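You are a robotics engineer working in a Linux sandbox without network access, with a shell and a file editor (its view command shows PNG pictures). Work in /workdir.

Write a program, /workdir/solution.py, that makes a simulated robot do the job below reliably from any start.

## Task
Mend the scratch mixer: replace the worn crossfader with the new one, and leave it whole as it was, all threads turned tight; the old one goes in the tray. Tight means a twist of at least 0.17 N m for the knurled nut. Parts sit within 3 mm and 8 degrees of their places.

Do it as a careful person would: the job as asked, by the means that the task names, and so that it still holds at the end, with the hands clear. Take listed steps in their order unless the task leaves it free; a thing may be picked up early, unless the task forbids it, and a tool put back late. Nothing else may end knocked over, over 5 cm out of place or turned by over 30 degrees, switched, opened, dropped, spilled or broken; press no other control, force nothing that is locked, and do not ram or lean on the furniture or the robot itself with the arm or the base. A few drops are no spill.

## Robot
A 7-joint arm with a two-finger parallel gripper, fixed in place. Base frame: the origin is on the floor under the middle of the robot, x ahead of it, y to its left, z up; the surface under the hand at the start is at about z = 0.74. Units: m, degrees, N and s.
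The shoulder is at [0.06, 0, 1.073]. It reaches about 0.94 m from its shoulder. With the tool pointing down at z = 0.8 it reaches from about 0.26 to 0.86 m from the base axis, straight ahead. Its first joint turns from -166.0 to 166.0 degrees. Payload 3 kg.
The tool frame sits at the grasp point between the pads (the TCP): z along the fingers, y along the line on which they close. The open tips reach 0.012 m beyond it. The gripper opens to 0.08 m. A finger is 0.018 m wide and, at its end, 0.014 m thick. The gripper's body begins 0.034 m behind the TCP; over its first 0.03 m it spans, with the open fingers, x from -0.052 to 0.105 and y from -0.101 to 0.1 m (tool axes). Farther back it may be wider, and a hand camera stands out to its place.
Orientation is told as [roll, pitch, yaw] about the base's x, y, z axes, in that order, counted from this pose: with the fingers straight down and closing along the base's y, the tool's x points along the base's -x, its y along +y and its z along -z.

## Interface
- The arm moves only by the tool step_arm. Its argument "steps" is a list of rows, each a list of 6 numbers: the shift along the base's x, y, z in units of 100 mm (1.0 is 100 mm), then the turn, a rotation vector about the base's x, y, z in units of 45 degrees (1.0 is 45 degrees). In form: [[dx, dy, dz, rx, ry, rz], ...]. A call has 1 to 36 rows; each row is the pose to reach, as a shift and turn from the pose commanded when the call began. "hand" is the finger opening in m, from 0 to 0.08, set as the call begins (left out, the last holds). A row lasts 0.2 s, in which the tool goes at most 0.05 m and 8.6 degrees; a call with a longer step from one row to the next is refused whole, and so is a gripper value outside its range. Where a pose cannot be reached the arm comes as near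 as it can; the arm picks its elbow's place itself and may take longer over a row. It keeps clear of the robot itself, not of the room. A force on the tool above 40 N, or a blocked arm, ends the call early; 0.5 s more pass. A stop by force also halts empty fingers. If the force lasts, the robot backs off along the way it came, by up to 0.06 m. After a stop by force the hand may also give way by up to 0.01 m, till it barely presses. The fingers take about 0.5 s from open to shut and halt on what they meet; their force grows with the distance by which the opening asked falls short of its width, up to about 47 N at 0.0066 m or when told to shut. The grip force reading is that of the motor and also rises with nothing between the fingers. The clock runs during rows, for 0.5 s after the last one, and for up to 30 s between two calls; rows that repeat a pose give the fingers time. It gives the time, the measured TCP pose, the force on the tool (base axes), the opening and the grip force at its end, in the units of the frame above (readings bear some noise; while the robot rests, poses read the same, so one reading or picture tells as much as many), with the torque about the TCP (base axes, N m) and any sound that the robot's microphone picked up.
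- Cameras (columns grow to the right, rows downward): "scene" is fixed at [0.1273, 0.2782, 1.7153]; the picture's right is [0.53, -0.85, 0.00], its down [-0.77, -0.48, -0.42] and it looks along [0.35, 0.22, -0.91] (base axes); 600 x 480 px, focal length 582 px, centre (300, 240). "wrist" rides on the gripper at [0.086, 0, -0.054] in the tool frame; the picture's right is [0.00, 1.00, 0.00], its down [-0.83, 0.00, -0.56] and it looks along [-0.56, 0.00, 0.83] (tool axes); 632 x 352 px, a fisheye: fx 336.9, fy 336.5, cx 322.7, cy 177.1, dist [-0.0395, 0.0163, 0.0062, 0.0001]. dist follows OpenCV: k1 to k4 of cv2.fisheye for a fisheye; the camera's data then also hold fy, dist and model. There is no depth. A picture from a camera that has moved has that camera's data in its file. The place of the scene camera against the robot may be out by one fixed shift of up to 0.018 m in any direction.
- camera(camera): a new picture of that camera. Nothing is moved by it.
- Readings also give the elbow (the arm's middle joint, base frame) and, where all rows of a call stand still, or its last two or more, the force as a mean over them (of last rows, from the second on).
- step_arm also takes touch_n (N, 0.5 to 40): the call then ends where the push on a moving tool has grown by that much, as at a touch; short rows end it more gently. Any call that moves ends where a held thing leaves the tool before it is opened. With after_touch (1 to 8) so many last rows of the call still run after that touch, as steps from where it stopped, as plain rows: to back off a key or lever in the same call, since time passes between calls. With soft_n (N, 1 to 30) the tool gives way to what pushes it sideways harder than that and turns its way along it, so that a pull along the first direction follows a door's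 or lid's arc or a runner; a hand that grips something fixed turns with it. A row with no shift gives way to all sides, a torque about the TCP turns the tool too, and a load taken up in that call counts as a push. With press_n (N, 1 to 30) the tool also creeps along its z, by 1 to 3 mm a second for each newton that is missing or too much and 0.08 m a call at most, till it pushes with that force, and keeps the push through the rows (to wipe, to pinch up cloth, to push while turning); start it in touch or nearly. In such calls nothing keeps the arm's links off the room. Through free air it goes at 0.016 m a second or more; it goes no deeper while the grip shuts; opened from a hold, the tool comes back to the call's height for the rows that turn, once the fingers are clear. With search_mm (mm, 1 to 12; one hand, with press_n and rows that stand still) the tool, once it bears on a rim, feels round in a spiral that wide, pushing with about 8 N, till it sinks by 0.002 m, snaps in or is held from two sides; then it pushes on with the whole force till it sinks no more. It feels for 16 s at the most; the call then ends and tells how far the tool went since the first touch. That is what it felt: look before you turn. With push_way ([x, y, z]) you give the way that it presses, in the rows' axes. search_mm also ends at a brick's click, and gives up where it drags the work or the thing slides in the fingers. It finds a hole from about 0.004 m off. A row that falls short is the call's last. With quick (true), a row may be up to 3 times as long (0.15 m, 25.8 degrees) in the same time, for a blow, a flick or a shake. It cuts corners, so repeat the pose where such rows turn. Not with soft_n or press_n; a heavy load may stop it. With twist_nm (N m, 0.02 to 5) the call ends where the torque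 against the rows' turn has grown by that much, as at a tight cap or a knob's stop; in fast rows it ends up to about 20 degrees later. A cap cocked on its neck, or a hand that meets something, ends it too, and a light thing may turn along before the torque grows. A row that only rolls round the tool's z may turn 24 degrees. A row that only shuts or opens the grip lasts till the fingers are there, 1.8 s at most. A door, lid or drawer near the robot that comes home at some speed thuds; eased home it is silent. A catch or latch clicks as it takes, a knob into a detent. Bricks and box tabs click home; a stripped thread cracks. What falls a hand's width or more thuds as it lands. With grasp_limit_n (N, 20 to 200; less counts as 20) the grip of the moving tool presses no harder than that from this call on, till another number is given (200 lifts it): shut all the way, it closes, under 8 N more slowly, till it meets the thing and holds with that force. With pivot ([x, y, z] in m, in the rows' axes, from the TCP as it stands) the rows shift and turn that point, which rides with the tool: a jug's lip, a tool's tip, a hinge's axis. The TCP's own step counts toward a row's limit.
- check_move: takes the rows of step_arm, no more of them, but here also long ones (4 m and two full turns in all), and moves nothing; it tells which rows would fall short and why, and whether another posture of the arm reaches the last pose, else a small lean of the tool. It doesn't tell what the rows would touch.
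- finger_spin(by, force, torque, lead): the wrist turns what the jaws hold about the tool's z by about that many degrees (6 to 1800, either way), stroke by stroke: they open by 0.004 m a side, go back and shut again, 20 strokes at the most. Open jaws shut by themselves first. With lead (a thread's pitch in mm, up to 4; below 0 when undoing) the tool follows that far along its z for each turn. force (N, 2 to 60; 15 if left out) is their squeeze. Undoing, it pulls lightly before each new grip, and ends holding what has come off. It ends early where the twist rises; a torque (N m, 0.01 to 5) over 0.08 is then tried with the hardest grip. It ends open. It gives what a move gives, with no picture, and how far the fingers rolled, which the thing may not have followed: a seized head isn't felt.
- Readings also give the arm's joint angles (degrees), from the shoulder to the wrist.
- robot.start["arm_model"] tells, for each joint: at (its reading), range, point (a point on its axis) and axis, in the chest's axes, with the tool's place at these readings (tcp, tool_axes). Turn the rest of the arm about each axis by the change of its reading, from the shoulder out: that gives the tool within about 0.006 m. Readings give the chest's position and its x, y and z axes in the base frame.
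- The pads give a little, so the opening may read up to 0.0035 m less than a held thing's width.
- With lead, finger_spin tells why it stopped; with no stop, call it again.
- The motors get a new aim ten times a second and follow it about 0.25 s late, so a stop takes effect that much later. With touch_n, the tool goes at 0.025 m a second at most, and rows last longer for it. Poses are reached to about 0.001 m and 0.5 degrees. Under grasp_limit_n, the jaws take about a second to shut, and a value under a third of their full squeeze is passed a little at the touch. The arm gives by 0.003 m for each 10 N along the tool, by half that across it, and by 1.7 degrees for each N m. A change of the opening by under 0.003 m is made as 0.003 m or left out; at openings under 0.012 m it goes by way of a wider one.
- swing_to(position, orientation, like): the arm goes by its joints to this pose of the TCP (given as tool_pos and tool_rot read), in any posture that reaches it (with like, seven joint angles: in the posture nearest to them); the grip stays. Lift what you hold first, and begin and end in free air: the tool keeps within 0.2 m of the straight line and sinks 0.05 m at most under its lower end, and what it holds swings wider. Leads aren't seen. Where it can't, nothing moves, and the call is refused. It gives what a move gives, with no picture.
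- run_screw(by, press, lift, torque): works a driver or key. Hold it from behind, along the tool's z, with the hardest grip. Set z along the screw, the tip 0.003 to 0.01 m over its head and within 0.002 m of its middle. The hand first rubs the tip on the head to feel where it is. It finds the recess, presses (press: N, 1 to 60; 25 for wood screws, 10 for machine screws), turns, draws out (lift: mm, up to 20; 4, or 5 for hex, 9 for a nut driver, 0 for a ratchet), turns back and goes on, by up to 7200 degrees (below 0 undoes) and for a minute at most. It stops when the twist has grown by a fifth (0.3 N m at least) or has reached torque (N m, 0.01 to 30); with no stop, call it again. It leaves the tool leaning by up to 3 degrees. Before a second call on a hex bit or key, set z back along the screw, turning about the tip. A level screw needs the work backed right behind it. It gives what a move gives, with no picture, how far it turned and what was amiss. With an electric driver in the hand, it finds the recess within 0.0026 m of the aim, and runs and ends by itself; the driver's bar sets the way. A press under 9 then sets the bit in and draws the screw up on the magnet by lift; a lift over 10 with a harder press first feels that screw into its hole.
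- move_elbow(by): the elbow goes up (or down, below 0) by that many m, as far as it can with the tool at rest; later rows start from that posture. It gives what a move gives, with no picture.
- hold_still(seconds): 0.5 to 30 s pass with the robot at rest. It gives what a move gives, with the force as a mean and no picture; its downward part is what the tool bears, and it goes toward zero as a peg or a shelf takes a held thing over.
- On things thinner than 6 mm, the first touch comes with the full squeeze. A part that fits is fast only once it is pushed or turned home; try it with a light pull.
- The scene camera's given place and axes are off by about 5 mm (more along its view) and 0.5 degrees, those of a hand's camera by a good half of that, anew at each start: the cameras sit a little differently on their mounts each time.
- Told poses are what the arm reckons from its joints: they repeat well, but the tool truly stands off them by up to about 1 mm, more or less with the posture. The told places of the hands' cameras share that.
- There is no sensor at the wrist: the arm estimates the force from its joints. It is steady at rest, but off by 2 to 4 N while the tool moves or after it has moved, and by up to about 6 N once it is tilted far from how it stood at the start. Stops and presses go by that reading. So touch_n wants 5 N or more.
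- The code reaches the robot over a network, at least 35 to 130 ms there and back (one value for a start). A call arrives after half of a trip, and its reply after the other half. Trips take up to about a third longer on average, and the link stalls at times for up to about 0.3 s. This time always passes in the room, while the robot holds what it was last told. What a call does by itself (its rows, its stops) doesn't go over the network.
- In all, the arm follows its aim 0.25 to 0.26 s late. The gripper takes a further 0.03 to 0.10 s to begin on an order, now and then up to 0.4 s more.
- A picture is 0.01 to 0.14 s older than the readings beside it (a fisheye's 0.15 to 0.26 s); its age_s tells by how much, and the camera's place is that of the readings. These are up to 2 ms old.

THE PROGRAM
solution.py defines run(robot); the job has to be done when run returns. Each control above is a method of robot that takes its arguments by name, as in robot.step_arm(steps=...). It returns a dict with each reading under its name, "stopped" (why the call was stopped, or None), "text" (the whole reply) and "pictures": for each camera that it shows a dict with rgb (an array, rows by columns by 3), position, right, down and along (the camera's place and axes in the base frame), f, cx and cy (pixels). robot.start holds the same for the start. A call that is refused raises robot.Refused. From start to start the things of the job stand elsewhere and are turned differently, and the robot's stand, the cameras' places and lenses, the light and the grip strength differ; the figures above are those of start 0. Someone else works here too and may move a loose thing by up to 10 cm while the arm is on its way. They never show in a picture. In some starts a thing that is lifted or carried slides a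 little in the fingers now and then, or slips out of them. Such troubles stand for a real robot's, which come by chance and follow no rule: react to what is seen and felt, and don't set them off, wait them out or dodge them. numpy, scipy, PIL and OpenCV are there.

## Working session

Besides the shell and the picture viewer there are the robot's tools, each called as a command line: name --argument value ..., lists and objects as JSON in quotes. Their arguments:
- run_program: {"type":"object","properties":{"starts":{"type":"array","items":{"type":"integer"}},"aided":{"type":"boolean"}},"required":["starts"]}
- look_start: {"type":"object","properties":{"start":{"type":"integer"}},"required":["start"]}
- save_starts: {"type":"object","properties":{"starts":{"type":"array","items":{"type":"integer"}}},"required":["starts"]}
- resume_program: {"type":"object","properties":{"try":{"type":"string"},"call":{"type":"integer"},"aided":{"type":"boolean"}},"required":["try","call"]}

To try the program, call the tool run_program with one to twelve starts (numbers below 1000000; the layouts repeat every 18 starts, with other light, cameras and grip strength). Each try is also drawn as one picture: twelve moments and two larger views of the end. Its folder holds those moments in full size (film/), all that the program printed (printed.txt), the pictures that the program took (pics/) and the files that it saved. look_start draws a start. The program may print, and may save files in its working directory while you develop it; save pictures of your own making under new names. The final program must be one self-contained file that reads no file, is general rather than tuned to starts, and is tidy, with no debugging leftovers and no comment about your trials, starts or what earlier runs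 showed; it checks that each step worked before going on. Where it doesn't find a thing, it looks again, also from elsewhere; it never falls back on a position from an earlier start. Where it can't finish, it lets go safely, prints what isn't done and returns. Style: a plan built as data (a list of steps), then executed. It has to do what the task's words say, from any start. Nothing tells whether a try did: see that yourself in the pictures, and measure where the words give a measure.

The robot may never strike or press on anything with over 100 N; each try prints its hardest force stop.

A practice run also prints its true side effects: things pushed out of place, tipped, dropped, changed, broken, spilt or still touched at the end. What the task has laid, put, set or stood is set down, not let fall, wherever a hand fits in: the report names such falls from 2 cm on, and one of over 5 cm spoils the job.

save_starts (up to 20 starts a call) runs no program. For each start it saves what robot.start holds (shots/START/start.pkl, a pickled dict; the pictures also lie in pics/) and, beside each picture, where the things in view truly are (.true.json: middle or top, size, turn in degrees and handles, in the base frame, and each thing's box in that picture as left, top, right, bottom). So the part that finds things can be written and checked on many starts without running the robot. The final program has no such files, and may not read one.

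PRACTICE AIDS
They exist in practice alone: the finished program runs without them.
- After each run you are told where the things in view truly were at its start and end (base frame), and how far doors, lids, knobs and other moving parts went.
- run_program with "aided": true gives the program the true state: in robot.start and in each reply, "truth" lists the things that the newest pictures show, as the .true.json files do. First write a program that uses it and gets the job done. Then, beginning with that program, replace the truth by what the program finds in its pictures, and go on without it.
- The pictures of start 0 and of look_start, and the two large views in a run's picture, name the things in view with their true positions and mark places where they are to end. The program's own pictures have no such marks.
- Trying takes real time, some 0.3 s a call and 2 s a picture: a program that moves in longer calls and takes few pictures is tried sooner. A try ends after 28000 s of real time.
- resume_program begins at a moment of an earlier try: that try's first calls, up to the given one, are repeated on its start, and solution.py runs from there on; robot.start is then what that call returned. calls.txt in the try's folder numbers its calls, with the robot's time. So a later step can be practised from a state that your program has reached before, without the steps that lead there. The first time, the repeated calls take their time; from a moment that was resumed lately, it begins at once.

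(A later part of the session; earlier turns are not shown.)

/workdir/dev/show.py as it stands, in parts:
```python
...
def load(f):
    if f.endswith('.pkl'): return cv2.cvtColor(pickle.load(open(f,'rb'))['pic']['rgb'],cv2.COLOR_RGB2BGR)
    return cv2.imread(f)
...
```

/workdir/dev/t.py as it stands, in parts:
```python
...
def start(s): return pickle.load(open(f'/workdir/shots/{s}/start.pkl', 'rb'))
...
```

```bash
cd /workdir && cat src/c_eye.py
```

```text
# ------------------------------------------------------------------ seeing

# Log colours are told as lightness, greenness and warmth, counted from those of the table.
TONES = np.array([[1 / 3, 1 / 3, 1 / 3], [-0.5, 1.0, -0.5], [1.0, 0.0, -1.0]], np.float32)
SOFTNESS = np.array([0.3, 0.04, 0.1], np.float32)
EDGE_WEIGHTS = np.array([1.0, 2.5, 0.8], np.float32)
COLOURS = {
    "table": ((-9.0, -0.055, -0.25), (9.0, 0.075, 0.28)),
    "grey": ((-1.0, -0.22, -0.25), (9.0, -0.05, 0.3)),
    "black": ((-9.0, -0.24, -0.45), (-0.3, -0.04, 0.25)),
    "red": ((-9.0, -1.2, 0.3), (9.0, -0.27, 1.6)),
    "rust": ((-9.0, -0.25, 0.3), (0.3, 0.05, 1.3)),
    "board": ((-9.0, 0.07, -0.9), (9.0, 1.0, 0.3)),
    "gold": ((-9.0, -0.05, 0.35), (9.0, 1.0, 2.5)),
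    "yellow": ((-9.0, 0.16, 0.8), (9.0, 0.9, 2.5)),
}
UNSEEN = 0.4


class View:
    """One picture with its camera. The screen is whatever stands in front: fingers, a load."""

    def __init__(self, picture, trim=np.eye(4), screen=None):
        self.told = np.eye(4)
        self.told[:3] = np.column_stack(
            [picture[key] for key in ("right", "down", "along", "position")])
        self.set_trim(trim)
        self.focal = np.array([picture["f"], picture.get("fy", picture["f"])])
        self.centre = np.array([picture["cx"], picture["cy"]])
        self.bend = picture["dist"] if picture.get("model") == "fisheye" else None
        self.screen = screen
        self.rgb = np.asarray(picture["rgb"], np.float32) + 2
        self.size = np.array(self.rgb.shape[1::-1])
        tones = np.log(cv2.GaussianBlur(self.rgb, (0, 0), 1.2)) @ TONES.T
        some = tones[::4, ::4].reshape(-1, 3)
        greenish = some[(abs(some[:, 1] - 0.16) < 0.08) & (abs(some[:, 2] - 0.15) < 0.35)]
        table = np.median(greenish, 0) if len(greenish) > 200 else [4.3, 0.14, 0.15]
        self.tones = tones - np.float32(table)
        self.matches = {}

    def set_trim(self, trim):
        self.pose = self.told @ trim
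        self.eye = place_of(self.pose)

    def bent(self, angle):
        square = angle * angle
        k1, k2, k3, k4 = self.bend
        return 1 + square * (k1 + square * (k2 + square * (k3 + square * k4)))

    def project(self, points):
        local = (np.asarray(points) - self.eye) @ self.pose[:3, :3]
        if self.bend is None:
            return local[..., :2] / np.maximum(local[..., 2:], 1e-6) * self.focal + self.centre
        radius = np.maximum(np.hypot(local[..., :1], local[..., 1:2]), 1e-12)
        angle = np.arctan2(radius, local[..., 2:])
        return local[..., :2] * angle * self.bent(angle) / radius * self.focal + self.centre

    def rays(self, pixels):
        flat = (np.asarray(pixels) - self.centre) / self.focal
        depth = np.ones_like(flat[..., :1])
        if self.bend is not None:
            angle = radius = np.maximum(np.hypot(flat[..., :1], flat[..., 1:]), 1e-12)
            for _ in range(4):
                angle = radius / self.bent(angle)
            flat, depth = flat / radius * np.sin(angle), np.cos(angle)
        return unit(np.concatenate([flat, depth], -1)) @ self.pose[:3, :3].T

    def on_level(self, pixels, level):
        rays = self.rays(pixels)
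        return self.eye + rays * (level - self.eye[2]) / np.minimum(rays[..., 2:], -1e-3)

    def inside(self, pixels, margin=2):
        return ((pixels >= margin) & (pixels <= self.size - 1 - margin)).all(-1)

    def outline(self, shape):
        """The pixels that a shape covers."""
        mask = np.zeros(self.size[::-1], np.uint8)
        for corners in shape.solids():
            between = [corners + part * (np.roll(corners, step, 0) - corners)
                       for part in (0, 0.25, 0.5, 0.75) for step in (1, len(corners) // 2)]
            pixels = np.clip(self.project(np.vstack(between)), -2000, 2000)
            cv2.fillConvexPoly(mask, cv2.convexHull(np.int32(pixels.round())), 1)
        return mask > 0

    def hidden(self):
        if "hidden" not in self.matches:
            clear = np.zeros(self.size[::-1], bool)
            self.matches["hidden"] = clear if self.screen is None else self.outline(self.screen)
        return self.matches["hidden"]

    def match(self, colour):
        """For each pixel, from 0 to 1, how well it has this colour."""
        if colour not in self.matches:
            low, high = np.float32(COLOURS[colour])
            depth = np.minimum(self.tones - low, high - self.tones) / SOFTNESS
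            agreement = np.clip(depth + 0.5, 0, 1)
            self.matches[colour] = agreement[..., 0] * agreement[..., 1] * agreement[..., 2]
            self.matches[colour][self.hidden()] = UNSEEN
        return self.matches[colour]

    def sample(self, image, pixels, outside=UNSEEN):
        """The image's values at a two-dimensional array of pixels."""
        return cv2.remap(image, np.float32(pixels), None, cv2.INTER_LINEAR,
                         borderMode=cv2.BORDER_CONSTANT, borderValue=outside)


def pixel_grid(corner, counts, stride):
    columns, rows = np.meshgrid(np.arange(counts[0]), np.arange(counts[1]))
    return corner + stride * np.stack([columns, rows], -1)


def colour_search(view, shape, pose, ground, reach):
    """Slide a shape by up to reach to where the colours fit best; gives the score and pose."""
    placed = shape.at(pose)
    middle = placed.middle()
    pixels = view.project(placed.corners)
    low, high = pixels.min(0), pixels.max(0)
    stride = max(1.0, np.sqrt(np.prod(high - low)) / 26)
    corner, counts = low - 3 * stride, np.int32((high - low) / stride) + 8
    rays = view.rays(pixel_grid(corner, counts, stride)).reshape(-1, 3)
    distance, solid = placed.cast(view.eye, rays)
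    covered = np.isfinite(distance).reshape(counts[::-1])
    # Steel looks grey only where it faces up; its sides mirror what is around.
    tops = np.array([corners[:, 2].max() for corners in placed.solids()])[solid]
    on_top = view.eye[2] + np.minimum(distance, 9) * rays[:, 2] > tops - 0.002
    colours = placed.colours[solid]
    colours = np.where(colours == "steel", np.where(on_top, "grey", "any"), colours)
    colours = np.where(covered, colours.reshape(covered.shape), "any")
    around = ndimage.binary_dilation(covered, iterations=3) & ~covered
    slack = int(reach * view.focal[0] / np.linalg.norm(middle - view.eye) / stride)
    window = pixel_grid(corner - slack * stride, counts + 2 * slack, stride)

    def agreement(colour, mask):
        seen = view.sample(view.match(colour), window)
        return cv2.matchTemplate(seen, np.float32(mask), cv2.TM_CCORR) / mask.sum()

    masks = {colour: colours == colour for colour in set(colours.flat) - {"any"}}
    if not masks:
        return 0.0, pose
    weights = {colour: np.sqrt(mask.sum()) for colour, mask in masks.items()}
    within = sum(weights[colour] * agreement(colour, mask) for colour, mask in masks.items())
    scores = within / sum(weights.values()) * (0.2 + 0.8 * agreement(ground, around))
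    row, column = np.unravel_index(scores.argmax(), scores.shape)
    pixel = view.project(middle) + stride * (np.array([column, row]) - slack)
    return float(scores.max()), shift(*(view.on_level(pixel, middle[2]) - middle)) @ pose


def likely_places(view, colour, ground, size, level, near, reach, count):
    """Places around near where a patch of this colour and size lies on the ground colour."""
    cell = size / 8
    steps = np.arange(-reach - size, reach + size, cell)
    points = np.stack(np.broadcast_arrays(near[0] + steps[:, None], near[1] + steps, level), -1)
    pixels = view.project(points)
    patch = ndimage.gaussian_filter(view.sample(view.match(colour), pixels, 0.0), 1.5)
    plain = view.sample(view.match(ground), pixels)
    wide, narrow = ndimage.uniform_filter(plain, 17), ndimage.uniform_filter(plain, 11)
    scores = patch * np.maximum(17 ** 2 * wide - 11 ** 2 * narrow, 0) / (17 ** 2 - 11 ** 2)
    scores[np.hypot(steps[:, None], steps) > reach] = 0
    scores[view.sample(np.float32(view.hidden()), pixels, 1.0) > 0] = 0
    peaks = (scores == ndimage.maximum_filter(scores, 7)) & (scores > 0.06)
    return points[peaks][np.argsort(-scores[peaks])[:count]]


def edge_profiles(view, placed, width):
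    """The visible edge points, their normals in the picture, and the edge strength across."""
    offsets = placed.points - view.eye
    rays, distance = unit(offsets), np.linalg.norm(offsets, axis=1)
    tangents, faces, others = placed.directions.transpose(1, 0, 2)
    front, other_front = (rays * faces).sum(1) < 0, (rays * others).sum(1) < 0
    rounded = (faces * others).sum(1) > 0.85
    pixels = view.project(placed.points)
    along = view.project(placed.points + 0.001 * tangents) - pixels
    chosen = np.flatnonzero(np.where(rounded, front != other_front, front | other_front)
                            & view.inside(pixels, 5)
                            & (np.linalg.norm(np.cross(rays, tangents), axis=1) > 0.25))
    blockers = placed if view.screen is None else Shape.join(placed, view.screen)
    chosen = chosen[blockers.cast(view.eye, rays[chosen])[0] > distance[chosen] - 0.0005]
    pixels, along = pixels[chosen], unit(along[chosen])
    normals = along[:, ::-1] * [1, -1]
    outward = view.project(placed.points[chosen] + 0.001 * faces[chosen]) - pixels
    normals *= np.where((normals * outward).sum(1, keepdims=True) < 0, -1, 1)
    steps = np.arange(-width - 1, width + 1.01, 0.5)
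    if not len(chosen):
        return chosen, normals, steps[2:-2], np.zeros((0, len(steps) - 4))
    grid = pixels[:, None] + steps[:, None] * normals[:, None]
    strips = sum(cv2.remap(view.rgb, np.float32(grid + side * along[:, None]), None,
                           cv2.INTER_CUBIC, borderMode=cv2.BORDER_REPLICATE)
                 for side in (-2, -1, 0, 1, 2)) / 5
    slopes = (strips[:, 4:] + strips[:, 3:-1] - strips[:, 1:-3] - strips[:, :-4]) / 2
    slopes = slopes / (strips.mean(1, keepdims=True) + 15) @ TONES.T * EDGE_WEIGHTS
    contrasts = placed.contrasts[chosen, None]
    strength = np.where(contrasts == 0, np.linalg.norm(slopes, axis=2),
                        np.maximum(-contrasts * slopes[..., 0], 0))
    return chosen, normals, steps[2:-2], strength


def edge_peaks(steps, strength):
    """Where each profile has an edge, and how much each edge counts (0 to 1)."""
    before, here, after = strength[:, :-2], strength[:, 1:-1], strength[:, 2:]
    is_peak = (here >= before) & (here > after)
    places = steps[1:-1] + 0.25 * (before - after) / np.minimum(before - 2 * here + after, -1e-9)
    floor = np.maximum(0.07, 2.0 * np.percentile(strength, 25, axis=1, keepdims=True))
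    return np.where(is_peak, places, 0), is_peak * here ** 3 / (here ** 3 + floor ** 3)


def edge_fit(views, shape, pose, freedom, spreads=(4, 2, 1, 0.7), axes=np.eye(3), trim=None):
    """Pull a shape onto the edges in the views, and with them the camera's trim if given.

    Freedom tells how far the pose may be off along and about the axes. Gives the
    pose, the share of the visible edges that the pictures bear out, and the trim.
    """
    leeway = np.r_[freedom, [0.003] * 3 + [0.25] * 3 if trim is not None else np.zeros(6)]
    free = np.flatnonzero(leeway)
    state, support = np.zeros(12), 0.0

    def unpack(values):
        moved = nudged(pose, np.r_[axes @ values[:3], axes @ values[3:6]])
        return moved, None if trim is None else nudged(trim, values[6:])

    def seen_at(view, points, values):
        moved, trimmed = unpack(values)
        if trim is not None:
            view.set_trim(trimmed)
        return view.project(apply(moved, points))

    for spread in spreads:
        slopes, places, weights = [], [], []
        for view in views:
            seen_at(view, shape.points[:1], state)
            placed = shape.at(unpack(state)[0])
            chosen, normals, steps, strength = edge_profiles(view, placed, 4 + 2 * int(spread))
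            trials = [seen_at(view, shape.points[chosen], state + 0.01 * leeway * np.eye(12)[i])
                      for i in free]
            base = seen_at(view, shape.points[chosen], state)
            slopes.append(100 * ((np.array(trials) - base) * normals).sum(2).T)
            peak_places, peak_weights = edge_peaks(steps, strength)
            places.append(peak_places)
            weights.append(peak_weights)
        slopes, places, weights = np.vstack(slopes), np.vstack(places), np.vstack(weights)
        if len(slopes) < 12:
            return pose, 0.0, trim
        step = np.zeros(len(free))
        for _ in range(8):
            pull = weights * np.exp(-0.5 * ((places - (slopes @ step)[:, None]) / spread) ** 2)
            pull /= (pull.sum(1, keepdims=True) + 0.15) * (2 * spread) ** 2
            step = np.linalg.solve(slopes.T * pull.sum(1) @ slopes + np.eye(len(free)),
                                   slopes.T @ (pull * places).sum(1) - state[free] / leeway[free])
        state[free] += step * leeway[free]
        misses = places - (slopes @ step)[:, None]
        support = float((weights * np.exp(-0.5 * (misses / 1.2) ** 2)).max(1).mean())
    fitted, trimmed = unpack(state)
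    return fitted, support, trimmed


FLAT = (0.01, 0.01, 0, 0, 0, 5)


def recognise(view, shape, guesses, ground, reach):
    """The best pose within reach of the guesses, with a score from 0 to 1."""
    guesses = [pose for pose in guesses
               if view.inside(view.project(apply(pose, shape.middle())), -20)]
    rough = sorted((colour_search(view, shape, pose, ground, reach) for pose in guesses),
                   key=lambda found: -found[0])
    best = (0.0, None)
    for score, pose in rough[:4]:
        if score > max(0.15, 0.7 * rough[0][0]):
            pose = colour_search(view, shape, pose, ground, reach / 4)[1]
            pose, support, _ = edge_fit([view], shape, pose, FLAT)
            score = support * colour_search(view, shape, pose, ground, 0)[0] ** 0.5
            best = max(best, (score, pose), key=lambda found: found[0])
    return best


def resting_poses(shape, rests, place, level):
    """Poses of a shape over a place; a rest is a tilt and the turns in which it looks unlike."""
    poses = []
    for tilt, yaws in rests:
        for yaw in yaws:
            placed = shape.at(turn(z=yaw) @ tilt)
            x, y = np.asarray(place)[:2] - placed.middle()[:2]
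            poses.append(shift(x, y, level - placed.foot()) @ turn(z=yaw) @ tilt)
    return poses


def hunt(view, shape, rests, colour, ground, level, near, reach, count=4):
    """Look for a thing that rests in any way within reach of near; gives (score, pose) pairs."""
    extent = np.sort(np.ptp(shape.corners, axis=0))
    size = (extent[2] + extent[1]) / 2
    places = likely_places(view, colour, ground, size, level + extent[0] / 2, near, reach, count)
    found = [recognise(view, shape, resting_poses(shape, rests, place, level), ground, size / 2)
             for place in places]
    return [(score, pose) for score, pose in found if pose is not None]
```

```bash
cd /workdir && cat src/d_bench.py src/e_arm.py dev/t.py
```

```text
# ------------------------------------------------------------------ room on the table

def underside(opening):
    """Points on the lower side of the fingers, the palm and the camera, in the tool frame."""
    points = [(x, side * (500 * opening + out + thick), z)
              for side in (-1, 1) for x in (-9, 0, 9) for thick in (0, 7, 14)
              for out, z in ((0, 12), (8, -8), (18, -24))]
    points += [(x, y, z) for y in np.linspace(-101, 101, 15)
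               for x, z in ((-51, -44), (-34, -38), (-17, -34), (0, -34), (17, -34), (34, -38))]
    points += [(x, y, z) for y in np.linspace(-45, 45, 7)
               for x, z in ((50, -39), (66, -39), (82, -39), (94, -48), (105, -58))]
    return np.array(points) / 1000


WRIST = np.array([0.0, 0.0, -0.207])
UNDER_WRIST = np.vstack([np.c_[circle(width, sides=sides), np.full(sides, -0.085)]
                         for width, sides in ((0.08, 6), (0.16, 12), (0.24, 18))])


def hand_points(poses, opening):
    """For each tool pose, the low points of the hand and the wrist."""
    poses = np.asarray(poses)
    local = np.vstack([underside(opening), WRIST])
    points = local @ poses[:, :3, :3].transpose(0, 2, 1) + poses[:, None, :3, 3]
    return np.concatenate([points[:, :-1], points[:, -1:] + UNDER_WRIST], axis=1)


class Bench:
    """The heights of what stands on the table, carved out of pictures from several sides."""

    CELL = 0.005
    SPAN = 0.75
    LEVELS = (0.0, 0.015, 0.03, 0.045, 0.06, 0.09, 0.13, 0.3)

    def __init__(self, views, centre):
        self.corner = np.asarray(centre)[:2] - self.SPAN
        count = int(2 * self.SPAN / self.CELL)
        places = self.corner + self.CELL * np.moveaxis(np.indices((count, count)), 0, -1)
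        open_air = []
        for level in self.LEVELS[:-1]:
            points = np.dstack([places, np.full((count, count), TABLE_Z + level)])
            seen = [view.sample(view.match("table"), view.project(points), 0.0) for view in views]
            open_air.append(np.max(seen, 0) > 0.7)
        self.heights = np.array(self.LEVELS)[np.argmax(open_air + [np.ones_like(open_air[0])], 0)]
        for index in (1, 2):
            filled = ndimage.binary_opening(~open_air[index], iterations=2)
            self.heights = np.maximum(self.heights, filled * self.LEVELS[index])
        patches, _ = ndimage.label(ndimage.binary_opening(open_air[0], iterations=2))
        top = places[patches == 1 + np.bincount(patches[patches > 0] - 1, minlength=1).argmax()]
        self.table = self.patch(top)
        self.heights[self.patch(np.vstack([top, circle(0.3)])) & ~self.table] = 0

    def cells(self, points):
        cells = np.round((np.asarray(points)[..., :2] - self.corner) / self.CELL)
        return np.int32(np.clip(cells, 0, len(self.heights) - 1))

    def patch(self, points):
        """The cells within the convex outline of the points."""
        mask = np.zeros(self.heights.shape, np.uint8)
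        if len(points):
            cv2.fillConvexPoly(mask, cv2.convexHull(self.cells(points)[:, ::-1].copy()), 1)
        return mask > 0

    def forget(self, shape):
        """Take a thing out of the map, to be put in from its drawing wherever it is."""
        self.heights[ndimage.binary_dilation(self.patch(shape.corners), iterations=3)] = 0

    def with_things(self, shapes):
        heights = self.heights.copy()
        for shape in shapes:
            for corners in shape.solids():
                heights = np.maximum(heights, self.patch(corners) * (corners[:, 2].max() - TABLE_Z))
        return heights

    def crowding(self, heights, points):
        """For each row of points, how much they are in or close to something."""
        rows, columns = np.moveaxis(self.cells(points), -1, 0)
        cost = 0.0
        for margin, weight in ((0, 30.0), (2, 5.0), (5, 1.0)):
            near = ndimage.maximum_filter(heights, 2 * margin + 1)[rows, columns]
            depth = np.clip(TABLE_Z + near + 0.004 - points[..., 2], 0, 0.015) * (near > 0)
            cost = cost + weight * depth.sum(-1)
        return cost


# ------------------------------------------------------------------ moving

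DOWN = turn(y=180)
MIDDLE_YAW = 45  # the middle of the last joint's range, counted from the outward direction
CRUISE_Z = TABLE_Z + 0.125


def tool_at(place, yaw, lean=0.0):
    """A tool pose. A lean above 0 turns the camera upward, one below 0 toward the table."""
    return shift(*place) @ turn(z=yaw) @ DOWN @ turn(y=lean)


def yaw_of(tool):
    """The tool's yaw as the last joint reaches it, not wrapped."""
    middle = bearing(place_of(tool)) + MIDDLE_YAW
    return middle + wrap(bearing(tool[:3, 1]) - 90 - middle)


def wind_of(tool):
    """How far the last joint is from the middle of its range."""
    return yaw_of(tool) - bearing(place_of(tool)) - MIDDLE_YAW


def raised(pose, by):
    return shift(z=by) @ pose


def at_least(pose, level):
    return raised(pose, max(0.0, level - pose[2, 3]))


def path(start, goal, step, swing):
    """Poses from start to goal, at most step and swing apart."""
    first, change = yaw_of(start), yaw_of(goal) - yaw_of(start)
    tilted = turn(z=-first) @ start
    tilt = turn_between(tilted, turn(z=-first - change) @ goal)
    way = place_of(goal) - place_of(start)
    count = max(np.linalg.norm(way) / step, (abs(change) + np.linalg.norm(tilt)) / swing)
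    poses = []
    for part in np.linspace(0, 1, int(count) + 2)[1:]:
        poses.append(turn(z=first + part * change) @ turn(*(part * tilt)) @ tilted)
        poses[-1][:3, 3] = place_of(start) + part * way
    return poses


def rows_for(start, poses):
    rows, before = [], np.zeros(3)
    for pose in poses:
        rotation = turn_between(start, pose)
        if np.linalg.norm(rotation - before) > 180:
            rotation -= 360 * unit(rotation)
        rows.append(np.r_[10 * (place_of(pose) - place_of(start)), rotation / 45].tolist())
        before = rotation
    return rows

import sys,pickle,json,time,glob
sys.path.insert(0,'/workdir/dev')
for _f in sorted(glob.glob('/workdir/src/[a-y]_*.py')): exec(compile(open(_f).read(),_f,'exec'))
def L(run,tag): return pickle.load(open(f'/workdir/runs/{run}/{tag}.pkl','rb'))
def toolpose(d):
    T=np.eye(4); T[:3,:3]=d['R']; T[:3,3]=d['p']; return T
def mkview(d,trim=np.eye(4)): return View(d['pic'],trim,draw_fingers(d['gap']).at(toolpose(d)))
def tr(d,name): return [t for t in d['truth'] if t['name']==name]
def overlay(view,placed,sc=3,crop=True,pad=25,gain=None,screen=False):
    ch,n,st,s=edge_profiles(view,placed,6); uv=view.project(placed.points[ch])
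    rgb=view.rgb-2; lo=np.zeros(2,int); hi=view.size
    if crop and len(uv): lo=np.maximum(uv.min(0)-pad,0).astype(int); hi=np.minimum(uv.max(0)+pad,view.size).astype(int)
    im=rgb[lo[1]:hi[1],lo[0]:hi[0]]; im=im*(gain or 200/np.percentile(im,99))
    if screen: im=im.copy(); im[view.hidden()[lo[1]:hi[1],lo[0]:hi[0]]]+=[0,0,50]
    if sc>20: sc=sc/max(im.shape[:2])
    im=cv2.resize(im.clip(0,255).astype(np.uint8)[...,::-1],None,fx=sc,fy=sc,interpolation=cv2.INTER_CUBIC)
    if len(uv):
        p,w=edge_peaks(st,s); sup=(w*np.exp(-.5*(p/1.2)**2)).max(1)
        for q,k in zip(uv,sup): cv2.circle(im,tuple(np.int32(((q-lo+.5)*sc-.5)*16)),16,(0,int(255*k),int(255*(1-k))),-1,cv2.LINE_AA,4)
    return im
def sheet(ims,cols,out='/tmp/a.png',labels=None):
    h=max(i.shape[0] for i in ims);w=max(i.shape[1] for i in ims)
    ims=[cv2.copyMakeBorder(i,0,h-i.shape[0],0,w-i.shape[1],0) for i in ims]
    for i,l in zip(ims,labels or []): cv2.putText(i,l,(4,14),0,0.45,(0,255,255),1)
    while len(ims)%cols: ims.append(ims[0]*0)
    cv2.imwrite(out,np.vstack([np.hstack(ims[i:i+cols]) for i in range(0,len(ims),cols)]))
def whole(cap=True,nuts=True,cover=True):
    s=[draw_mixer(),draw_fader('rust','any').at(shift(z=.055))]
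    if cover: s.append(draw_cover().at(shift(z=.055)))
    if nuts: s+=[draw_nut().at(shift(x,0,.073)) for x in (-.051,.051)]
    if cap: s.append(draw_cap().at(shift(z=.075)))
    return Shape.join(*s)
def fmt(p): return '%.2f %.2f %.2f yaw %.2f tilt %.2f'%(*(p[:3,3]*1000),bearing(p[:3,0]),angle_between(p[:3,2],UP))
def fmtt(t): return str(np.round(t[:3,3]*1000,2))+str(np.round(turn_between(np.eye(4),t),2))

def lying(t):
    u=heading(t['yaw']-90); c=np.array(t['centre'])-0.010*u; c[2]=.751
    return shift(*c)@turn(z=t['yaw'])@turn(x=90)
def truth(s):
    T = {}
    for c in ['scene', 'wrist']:
        for t in json.load(open(f'/workdir/shots/{s}/pics/000_{c}.true.json'))['things']: T[t['name']] = t
    return T
def start(s): return pickle.load(open(f'/workdir/shots/{s}/start.pkl', 'rb'))
def err(p,q,per=360): return 'none' if p is None else '%.1f/%.1f'%(apart(p[:3,3],q[:3,3])*1000,wrap(bearing(p[:3,0])-bearing(q[:3,0]),per))
```

```bash
cd /workdir && cat dev/lib.py && cat dev/e13.py && cat dev/e12.py
```

```text
import numpy as np, cv2, pickle
from scipy.spatial.transform import Rotation as Rot
R0 = np.diag([-1.0, 1.0, -1.0])
def rot_of(rpy): return Rot.from_euler('xyz', rpy, degrees=True).as_matrix() @ R0
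def rpy_of(R): return Rot.from_matrix(R @ R0).as_euler('xyz', degrees=True)
def down(yaw): return rot_of([0, 0, yaw])
def rz(a): return Rot.from_euler('z', a, degrees=True).as_matrix()
def about(ax, a):
    ax = np.asarray(ax, float); return Rot.from_rotvec(ax / np.linalg.norm(ax) * np.radians(a)).as_matrix()
def wrap(a, m=360.): return (a + m / 2) % m - m / 2
def V(*a): return np.array(a, float)
class Arm:
    def __init__(s, robot):
        s.r = robot; s.n = 0; s.truth = {}; s.take(robot.start); s.cp = s.p.copy(); s.cR = s.R.copy()
    def take(s, d):
        s.d = d
        if 'tool_pos' in d:
            s.p = np.array(d['tool_pos']); s.R = rot_of(d['tool_rot']); s.gap = d['finger_gap']; s.F = np.array(d['contact_force'])
        if d.get('truth'):
            tr = d['truth']; tr = tr['things'] if isinstance(tr, dict) else tr
            s.tl = tr
            for t in tr: s.truth[t['name']] = t
        return d
    def sync(s): s.cp = s.p.copy(); s.cR = s.R.copy()
    def show(s, tag=''):
        print('##', tag, ' | '.join(l.replace('contact_','').replace('tool_','') for l in s.d['text'].split('\n') if not l.startswith(('chest', 'elbow','joints allow'))), '| err', np.round((s.p-s.cp)*1000,1), 'STOP', s.d['stopped'])
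    def go(s, p=None, R=None, step=0.04, turn=8.0, hold=0, **kw):
        p = s.cp if p is None else np.array(p, float); R = s.cR if R is None else R
        while True:
            dp = p - s.cp; rv = Rot.from_matrix(R @ s.cR.T).as_rotvec(degrees=True)
            n = max(1, int(np.ceil(max(np.linalg.norm(dp) / step, np.linalg.norm(rv) / turn))))
            m = min(n, 36 - hold)
            rows = [list(dp * 10 * k / n) + list(rv / 45 * k / n) for k in range(1, m + 1)]
            if m == n: rows += [rows[-1]] * hold
            d = s.take(s.r.step_arm(steps=[[float(x) for x in r] for r in rows], **kw))
            if d['stopped'] or 'out of reach' in d['text']:
                s.sync(); return d
            s.cp = s.cp + dp * m / n; s.cR = Rot.from_rotvec(rv * m / n, degrees=True).as_matrix() @ s.cR
            if m == n: return d
    def pic(s, cam='wrist', tag=None):
        d = s.r.camera(camera=cam); s.take(d); pc = d['pictures'][cam]
        if tag:
            pickle.dump(dict(pic=pc, p=s.p, R=s.R, gap=s.gap, truth=d.get('truth')), open(f'{tag}.pkl', 'wb'))
        return pc
CAM = V(0.086, 0, -0.054); ALONG = V(-0.56, 0, 0.83) / np.hypot(.56, .83)
def view_pose(target, R, dist):
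    return np.array(target) - R @ (CAM + ALONG * dist)
def brief(a, tag=''):
    d=a.d; extra=[l for l in d['text'].split('\n') if not l.startswith(('chest','elbow','joint','time_s','tool_','contact_','moment','finger_gap','grip_force'))]
    print(f"#{tag} t={d.get('time_s')} p={np.round(a.p*1000,1).tolist()} r={d.get('tool_rot')} F={d.get('contact_force')} M={d.get('moment')} gap={a.gap*1000:.1f} g={d.get('grip_force')}", ' / '.join(extra)[:400])
def tru(a, *names):
    for t in a.tl:
        if any(n in t['name'] for n in names) and 'channel' not in t['name']: print('   T', t['name'], t.get('centre'), t.get('yaw'), t.get('tilt'), t.get('foot_top_z'))
def call(a, name, **kw):
    d=a.take(getattr(a.r,name)(**kw)); a.sync(); brief(a,name); return d
def roll(a, ang, hand=None, lift=0.0, rate=23.5, **kw):
    n=int(np.ceil(abs(ang)/rate)); z=-a.cR[:,2]
    rows=[[0.]*6] if hand is not None else []
    if lift: rows.append([0,0,lift*10,0,0,0])
    rows+=[[0,0,lift*10]+[float(x) for x in z*ang/45*k/n] for k in range(1,n+1)]
    if hand is not None: kw['hand']=hand
    d=a.take(a.r.step_arm(steps=rows,**kw))
    if d['stopped'] or 'out of reach' in d['text']: a.sync()
    else: a.cR=about(z,ang)@a.cR; a.cp=a.cp+V(0,0,lift)
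    return d
def q7(a): return a.d['joint angles'][6]
def put(a,P,zc,yaw,opening):
    a.go(V(P[0],P[1],0.89),down(yaw)); a.go(V(P[0],P[1],zc+0.006)); a.go(V(P[0],P[1],zc-0.006),step=0.002,touch_n=6); brief(a,'set')
    a.go(hand=opening); a.go(V(P[0],P[1],0.79))
def lean(yaw, th): return down(yaw) @ about([0,1,0], th)
Q=dict(step=0.06,turn=18,quick=True)
def run(robot):
    st=robot.start; here=shift(*st['tool_pos'])@turn(z=st['tool_rot'][2])@DOWN; f=open('log.txt','w')
    def chk(g,tag,full=False):
        top=at_least(g,CRUISE_Z); d=robot.check_move(steps=rows_for(here,path(here,top,.1,30)+[g]))
        print(tag,{k:v for k,v in d.items() if k not in('pictures',)} if full else d['text'].replace('\n',' / ')[:330],file=f)
    chk(tool_at(.6*heading(10)+.757*UP,10),'plain',True)
    for r in (.42,.55,.7):
        for rel in (-120,-105,-90,-70,-45,-20,180,200):
            chk(tool_at(r*heading(10)+.757*UP,10+rel,52),f'pick {r} {rel}')
    for r in (.42,.7):
        for rel in (30,60,90,120,150):
            chk(tool_at(r*heading(10)+.765*UP,10+rel,-38),f'place {r} {rel}')
    for r in (.82,.84,.86): chk(tool_at(r*heading(48)+.768*UP,90),f'tray {r}',r==.86)
    print(st['arm_model'],file=f)
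def H(a): return V(np.cos(np.radians(a)),np.sin(np.radians(a)),0)
Z=V(0,0,1)
def az(p): return np.degrees(np.arctan2(p[1],p[0]))
def flat(p,z): return V(p[0],p[1],z)
def goy(a,p,yaw,**kw):
    y0=a.yaw; n=int(np.ceil(abs(yaw-y0)/150)) or 1; p0=a.cp.copy()
    for k in range(1,n+1): a.go(p0+(p-p0)*k/n,down(y0+(yaw-y0)*k/n),**Q,**kw)
    a.yaw=yaw
def run(robot):
    a = Arm(robot); a.yaw=0; T=a.truth
    print({k:v.get('centre') for k,v in T.items()})
    m0=az(T['fader cover']['centre']) if 'fader cover' in T else 35
    for k,d in enumerate((-50,0)):
        goy(a,0.39*H(m0+d)+1.09*Z,m0+d,hold=1); a.pic(tag=f's{k}')
        if k==0: a.pic('scene',tag='sc')
    c=V(*T['fader cover']['centre']); my=T['fader cover']['yaw']
    goy(a,flat(c,0.93),my+90,hold=1); a.pic(tag='m0')
    c=V(*T['fader cover']['centre']); my=T['fader cover']['yaw']
    goy(a,flat(c,0.88),my,hold=1); a.pic(tag='m1')
    goy(a,flat(c,0.88),my+180,hold=1); a.pic(tag='m2')
    goy(a,flat(c,0.86),my+90,hold=1,hand=0.036); a.pic(tag='m3')
    c=V(*T['fader cap']['centre'])
    a.go(flat(c,0.829),hold=1); a.go(hand=0,grasp_limit_n=30); brief(a,'cap'); a.go(flat(c,0.87),hold=1); brief(a,'up'); a.pic(tag='k0'); tru(a,'cap')
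    best=None
    for r in np.arange(0.5,0.66,0.02):
        for d in np.arange(-50,-20,2.):
            p=r*H(az(c)+d)
            s=min(np.linalg.norm((V(*t['centre'])-p)[:2])-(0.2 if n=='scratch mixer' else 0.03) for n,t in T.items() if 'centre' in t and n!='fader cap')-0.1*abs(d+35)/50
            if best is None or s>best[0]: best=(s,p)
    P=best[1]; goy(a,flat(P,0.87),az(P),hold=1); brief(a,'carry'); a.pic(tag='k1'); tru(a,'fader cap')
    a.go(flat(P,0.762)); a.go(flat(P,0.748),step=0.004,touch_n=6); brief(a,'set'); a.go(hand=0.04); a.go(flat(P,0.80),hold=1); a.pic(tag='k2')
    n=V(*T['new crossfader']['centre']); a.go(flat(P,0.88),hand=0.08); goy(a,flat(n,0.88),az(n),hold=1); a.pic(tag='n0'); tru(a,'new')
    t=T['new crossfader']; n=V(*t['centre']); u=H(t['yaw']-90); b=n-0.003*u; y=wrap(t['yaw']-az(n)-20,180)+az(n)+20
    goy(a,flat(b,0.82),y,hold=1,hand=0.04); a.pic(tag='n1'); tru(a,'new')
    if np.linalg.norm(V(*T['new crossfader']['centre'])-n)<0.003:
        a.go(flat(b,0.7665),step=0.005,touch_n=7); brief(a,'down')
        if not a.d['stopped']:
            a.go(hand=0,grasp_limit_n=30); brief(a,'thick'); a.go(a.cp+0.07*Z,hold=1); brief(a,'up'); a.pic(tag='n2'); tru(a,'new')
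            a.go(flat(b,0.772)); a.go(flat(b,0.76),step=0.003,touch_n=6); a.go(hand=0.04)
    a.go(flat(b,0.92),hand=0.08); t=V(*T['scrap tray']['top']); goy(a,flat(t*(1-0.08/np.hypot(*t[:2])),0.92),az(t),hold=1); a.pic(tag='t0'); brief(a)
```

```bash
cd /workdir && cat dev/e9.py dev/e10.py dev/e11.py dev/show.py; ls runs/013_start1 runs/012_start0; python3 -c "
import pickle
s=pickle.load(open('shots/0/start.pkl','rb'))
for k,v in s.items():
    if k not in('pictures','arm_model'): print(k,repr(v)[:200])
print(s['pictures']['wrist'].keys())
"
```

```text
def H(a): return V(np.cos(np.radians(a)),np.sin(np.radians(a)),0)
Z=V(0,0,1)
def still(a,n,**kw):
    d=a.take(a.r.step_arm(steps=[[0.]*6]*n,**kw)); a.sync(); return d
def run(robot):
    a = Arm(robot)
    P=V(0.3663,0.418,0)
    a.go(P+V(0.0012,0.0006,0.821),down(80.2),hold=1)
    still(a,5,press_n=25,search_mm=3); brief(a,'search')
    still(a,5,press_n=28); brief(a,'press')
    a.go(a.cp+0.008*Z,step=0.002,touch_n=5); brief(a,'pull'); a.go(V(*a.p[:2],0.806),step=0.002,touch_n=28); brief(a,'push')
    a.go(hand=0.04); a.go(P+0.86*Z,hold=1); a.pic(tag='f1'); tru(a,'new','mixer')
    a.go(P+0.86*Z,down(-10),hold=1,**Q); a.pic(tag='f2')
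    C=V(0.56,0.12,0); a.go(P+0.88*Z); a.go(C+0.88*Z,down(90),hand=0.06,**Q); a.go(C+0.755*Z,hold=1); a.go(hand=0,grasp_limit_n=35)
    a.go(C+0.88*Z); a.go(P+0.88*Z,down(80),**Q); a.go(P+0.842*Z,hold=1)
    a.go(P+0.805*Z,step=0.004,touch_n=7); brief(a,'cover')
    a.go(hand=0.06); a.go(P+0.86*Z,hold=1); a.pic(tag='c2'); tru(a,'cover')
    N=V(0.4295,0.0985,0); a.go(P+0.88*Z); a.go(N+0.88*Z,down(30),hand=0.04,**Q); a.go(N+0.754*Z,hold=1); a.go(hand=0,grasp_limit_n=30)
    S=P+0.051*H(80.2); a.go(N+0.88*Z); a.go(S+0.88*Z,down(80),**Q); roll(a,120); a.go(S+V(-0.001,0.001,0.839),hold=1)
    still(a,5,press_n=6,search_mm=3); brief(a,'search'); print(a.d['joint angles'])
    a.go(R=down(200))
    for k in range(11):
        roll(a,-250,hand=0.020,lift=-0.0006,grasp_limit_n=200,twist_nm=0.3); brief(a,f'turn{k}')
        if a.d['stopped']: break
        roll(a,250,hand=0.032)
    a.pic(tag='nu1'); tru(a,'nut','mixer'); print(a.d['text'])
Z=V(0,0,1)
def nut(a):
    a.pic(); t=max([t for t in a.tl if 'nut' in t['name']],key=lambda t:t['centre'][2]); print('    nut',t['centre'],t['yaw'],'mixer',a.truth['scratch mixer']['yaw'])
def run(robot):
    a = Arm(robot)
    roll(a,48,hand=0.032); roll(a,-250,hand=0.020,lift=-0.0006); brief(a); roll(a,250,hand=0.032); nut(a)
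    d=call(a,'finger_spin',by=400,force=25,torque=0.25,lead=0.8); print(d['text']); nut(a)
    roll(a,200-(rpy_of(a.cR)[2]%360)-60)
    a.go(hand=0.0,hold=2); brief(a,'grip')
    for k in range(14):
        a.go(R=rz(-2 if k<8 else -5)@a.cR,hold=3); print(k,'cmd',round(rpy_of(a.cR)[2],1),a.d['tool_rot'][2],a.d['moment'],a.d['contact_force'],a.d.get('heard'),a.d['stopped'])
        if k%3==1: nut(a)
    a.go(hand=0.032,hold=2); brief(a,'open'); nut(a)
    a.go(a.cp+0.04*Z)
    rng=np.random.default_rng(0)
    for k in range(5):
        T=V(0.375,0.45,0.87)+rng.uniform(-.02,.02,3); a.go(T); e=[np.round((a.p-T)*1000,1).tolist()]
        for j in range(3):
            a.go(a.cp+T-a.p); e.append(np.round((a.p-T)*1000,1).tolist())
        print(e)
Z=V(0,0,1)
def H(a): return V(np.cos(np.radians(a)),np.sin(np.radians(a)),0)
def still(a,n,**kw):
    d=a.take(a.r.step_arm(steps=[[0.]*6]*n,**kw)); a.sync(); return d
def probe(a,P,ztop,zend,offs,tag,yaw):
    for o in offs:
        p=P+(H(yaw)*o[0]+H(yaw+90)*o[1])/1000
        a.go(V(p[0],p[1],ztop),down(yaw),step=0.02); a.go(V(p[0],p[1],zend),step=0.004,touch_n=7)
        print(tag,o,'dxy',np.round((a.p-P)[:2]*1000,1),'z',round(a.p[2]*1000,1),a.F,bool(a.d['stopped']),a.d.get('heard'))
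        if o is not offs[-1]: a.go(V(a.cp[0],a.cp[1],ztop),step=0.02)
def run(robot):
    a = Arm(robot)
    S=V(0.3755,0.469,0); a.go(S+0.86*Z,down(150)); a.go(S+0.8265*Z,hold=1)
    for hand in (0.032,0.0):
        a.go(R=down(150),hand=0.032); a.go(hand=hand,hold=1); M=[];E=[]
        for k in range(10):
            a.go(R=rz(-3)@a.cR); M.append(a.d['moment'][2]); E.append(round(a.d['tool_rot'][2]-rpy_of(a.cR)[2],2))
        print(hand,M,np.mean(M),E,np.mean(E))
        print([a.take(robot.hold_still(seconds=0.5))['moment'][2] for k in range(4)])
    a.go(hand=0.036); a.go(S+0.88*Z); a.pic(); tru(a,'nut')
    C=V(0.359,0.2,0); a.go(C+0.88*Z,down(-11),**Q); a.go(C+0.754*Z,hold=1); a.go(hand=0,grasp_limit_n=30); a.go(C+0.88*Z)
    P=V(0.3663,0.4185,0); a.go(P+0.88*Z,down(-10),**Q); a.go(P+0.85*Z,hold=1); a.pic(tag='k0'); tru(a,'cap')
    probe(a,P,0.843,0.826,[(0,1.2),(0,-1.2),(1.2,0),(-1.2,0),(0,2.2),(0,0)],'cap',-10)
    a.go(P+V(0.0015,0.0015,0.842),hold=1); still(a,5,press_n=15,search_mm=3); brief(a,'search')
    a.go(hand=0.036); a.go(a.cp+0.04*Z,hold=1); a.pic(tag='k1'); tru(a,'cap')
import sys,pickle,cv2,numpy as np
def load(f):
    if f.endswith('.pkl'): return cv2.cvtColor(pickle.load(open(f,'rb'))['pic']['rgb'],cv2.COLOR_RGB2BGR)
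    return cv2.imread(f)
out,sc,cols=sys.argv[1],float(sys.argv[2]),int(sys.argv[3])
ims=[]
for f in sys.argv[4:]:
    im=cv2.resize(load(f),None,fx=sc,fy=sc,interpolation=cv2.INTER_CUBIC)
    cv2.putText(im,f.split('/')[-1],(5,16),0,0.5,(0,255,255),1); ims.append(im)
h=max(i.shape[0] for i in ims);w=max(i.shape[1] for i in ims)
ims=[cv2.copyMakeBorder(i,0,h-i.shape[0],0,w-i.shape[1],0) for i in ims]
while len(ims)%cols: ims.append(ims[0]*0)
cv2.imwrite(out,np.vstack([np.hstack(ims[i:i+cols]) for i in range(0,len(ims),cols)]))
runs/012_start0:
calls.txt
film
film.png
k0.pkl
k1.pkl
pics
printed.txt
solution.py

runs/013_start1:
calls.txt
film
film.png
k0.pkl
k1.pkl
k2.pkl
m0.pkl
m1.pkl
m2.pkl
m3.pkl
n0.pkl
n1.pkl
n2.pkl
pics
printed.txt
s0.pkl
s1.pkl
sc.pkl
solution.py
t0.pkl
stopped None
text 'time_s: 0.0\ntool_pos: [0.4009, 0.0887, 1.0975]\ntool_rot: [0.0, 0.0, 0.1]\ncontact_force: [0.0, 0.0, 0.0]\nmoment: [0.0, 0.0, 0.0]\nfinger_gap: 0.0801\ngrip_force: 0.1\njoint angles: [13.7, -36.5, 0
time_s 0.0
tool_pos [0.4009, 0.0887, 1.0975]
tool_rot [0.0, 0.0, 0.1]
contact_force [0.0, 0.0, 0.0]
moment [0.0, 0.0, 0.0]
finger_gap 0.0801
grip_force 0.1
joint angles [13.7, -36.5, 0.8, 149.1, 0.4, 67.4, 14.1]
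elbow [-0.059, -0.0281, 1.376]
chest position [0.0001, 0.0, 1.0731]
chest axes [[1.0, 0.0, 0.0], [0.0, 1.0, 0.0], [0.0, 0.0, 1.0]]
dict_keys(['position', 'right', 'down', 'along', 'f', 'cx', 'cy', 'fy', 'dist', 'model', 'age_s', 'rgb'])
```

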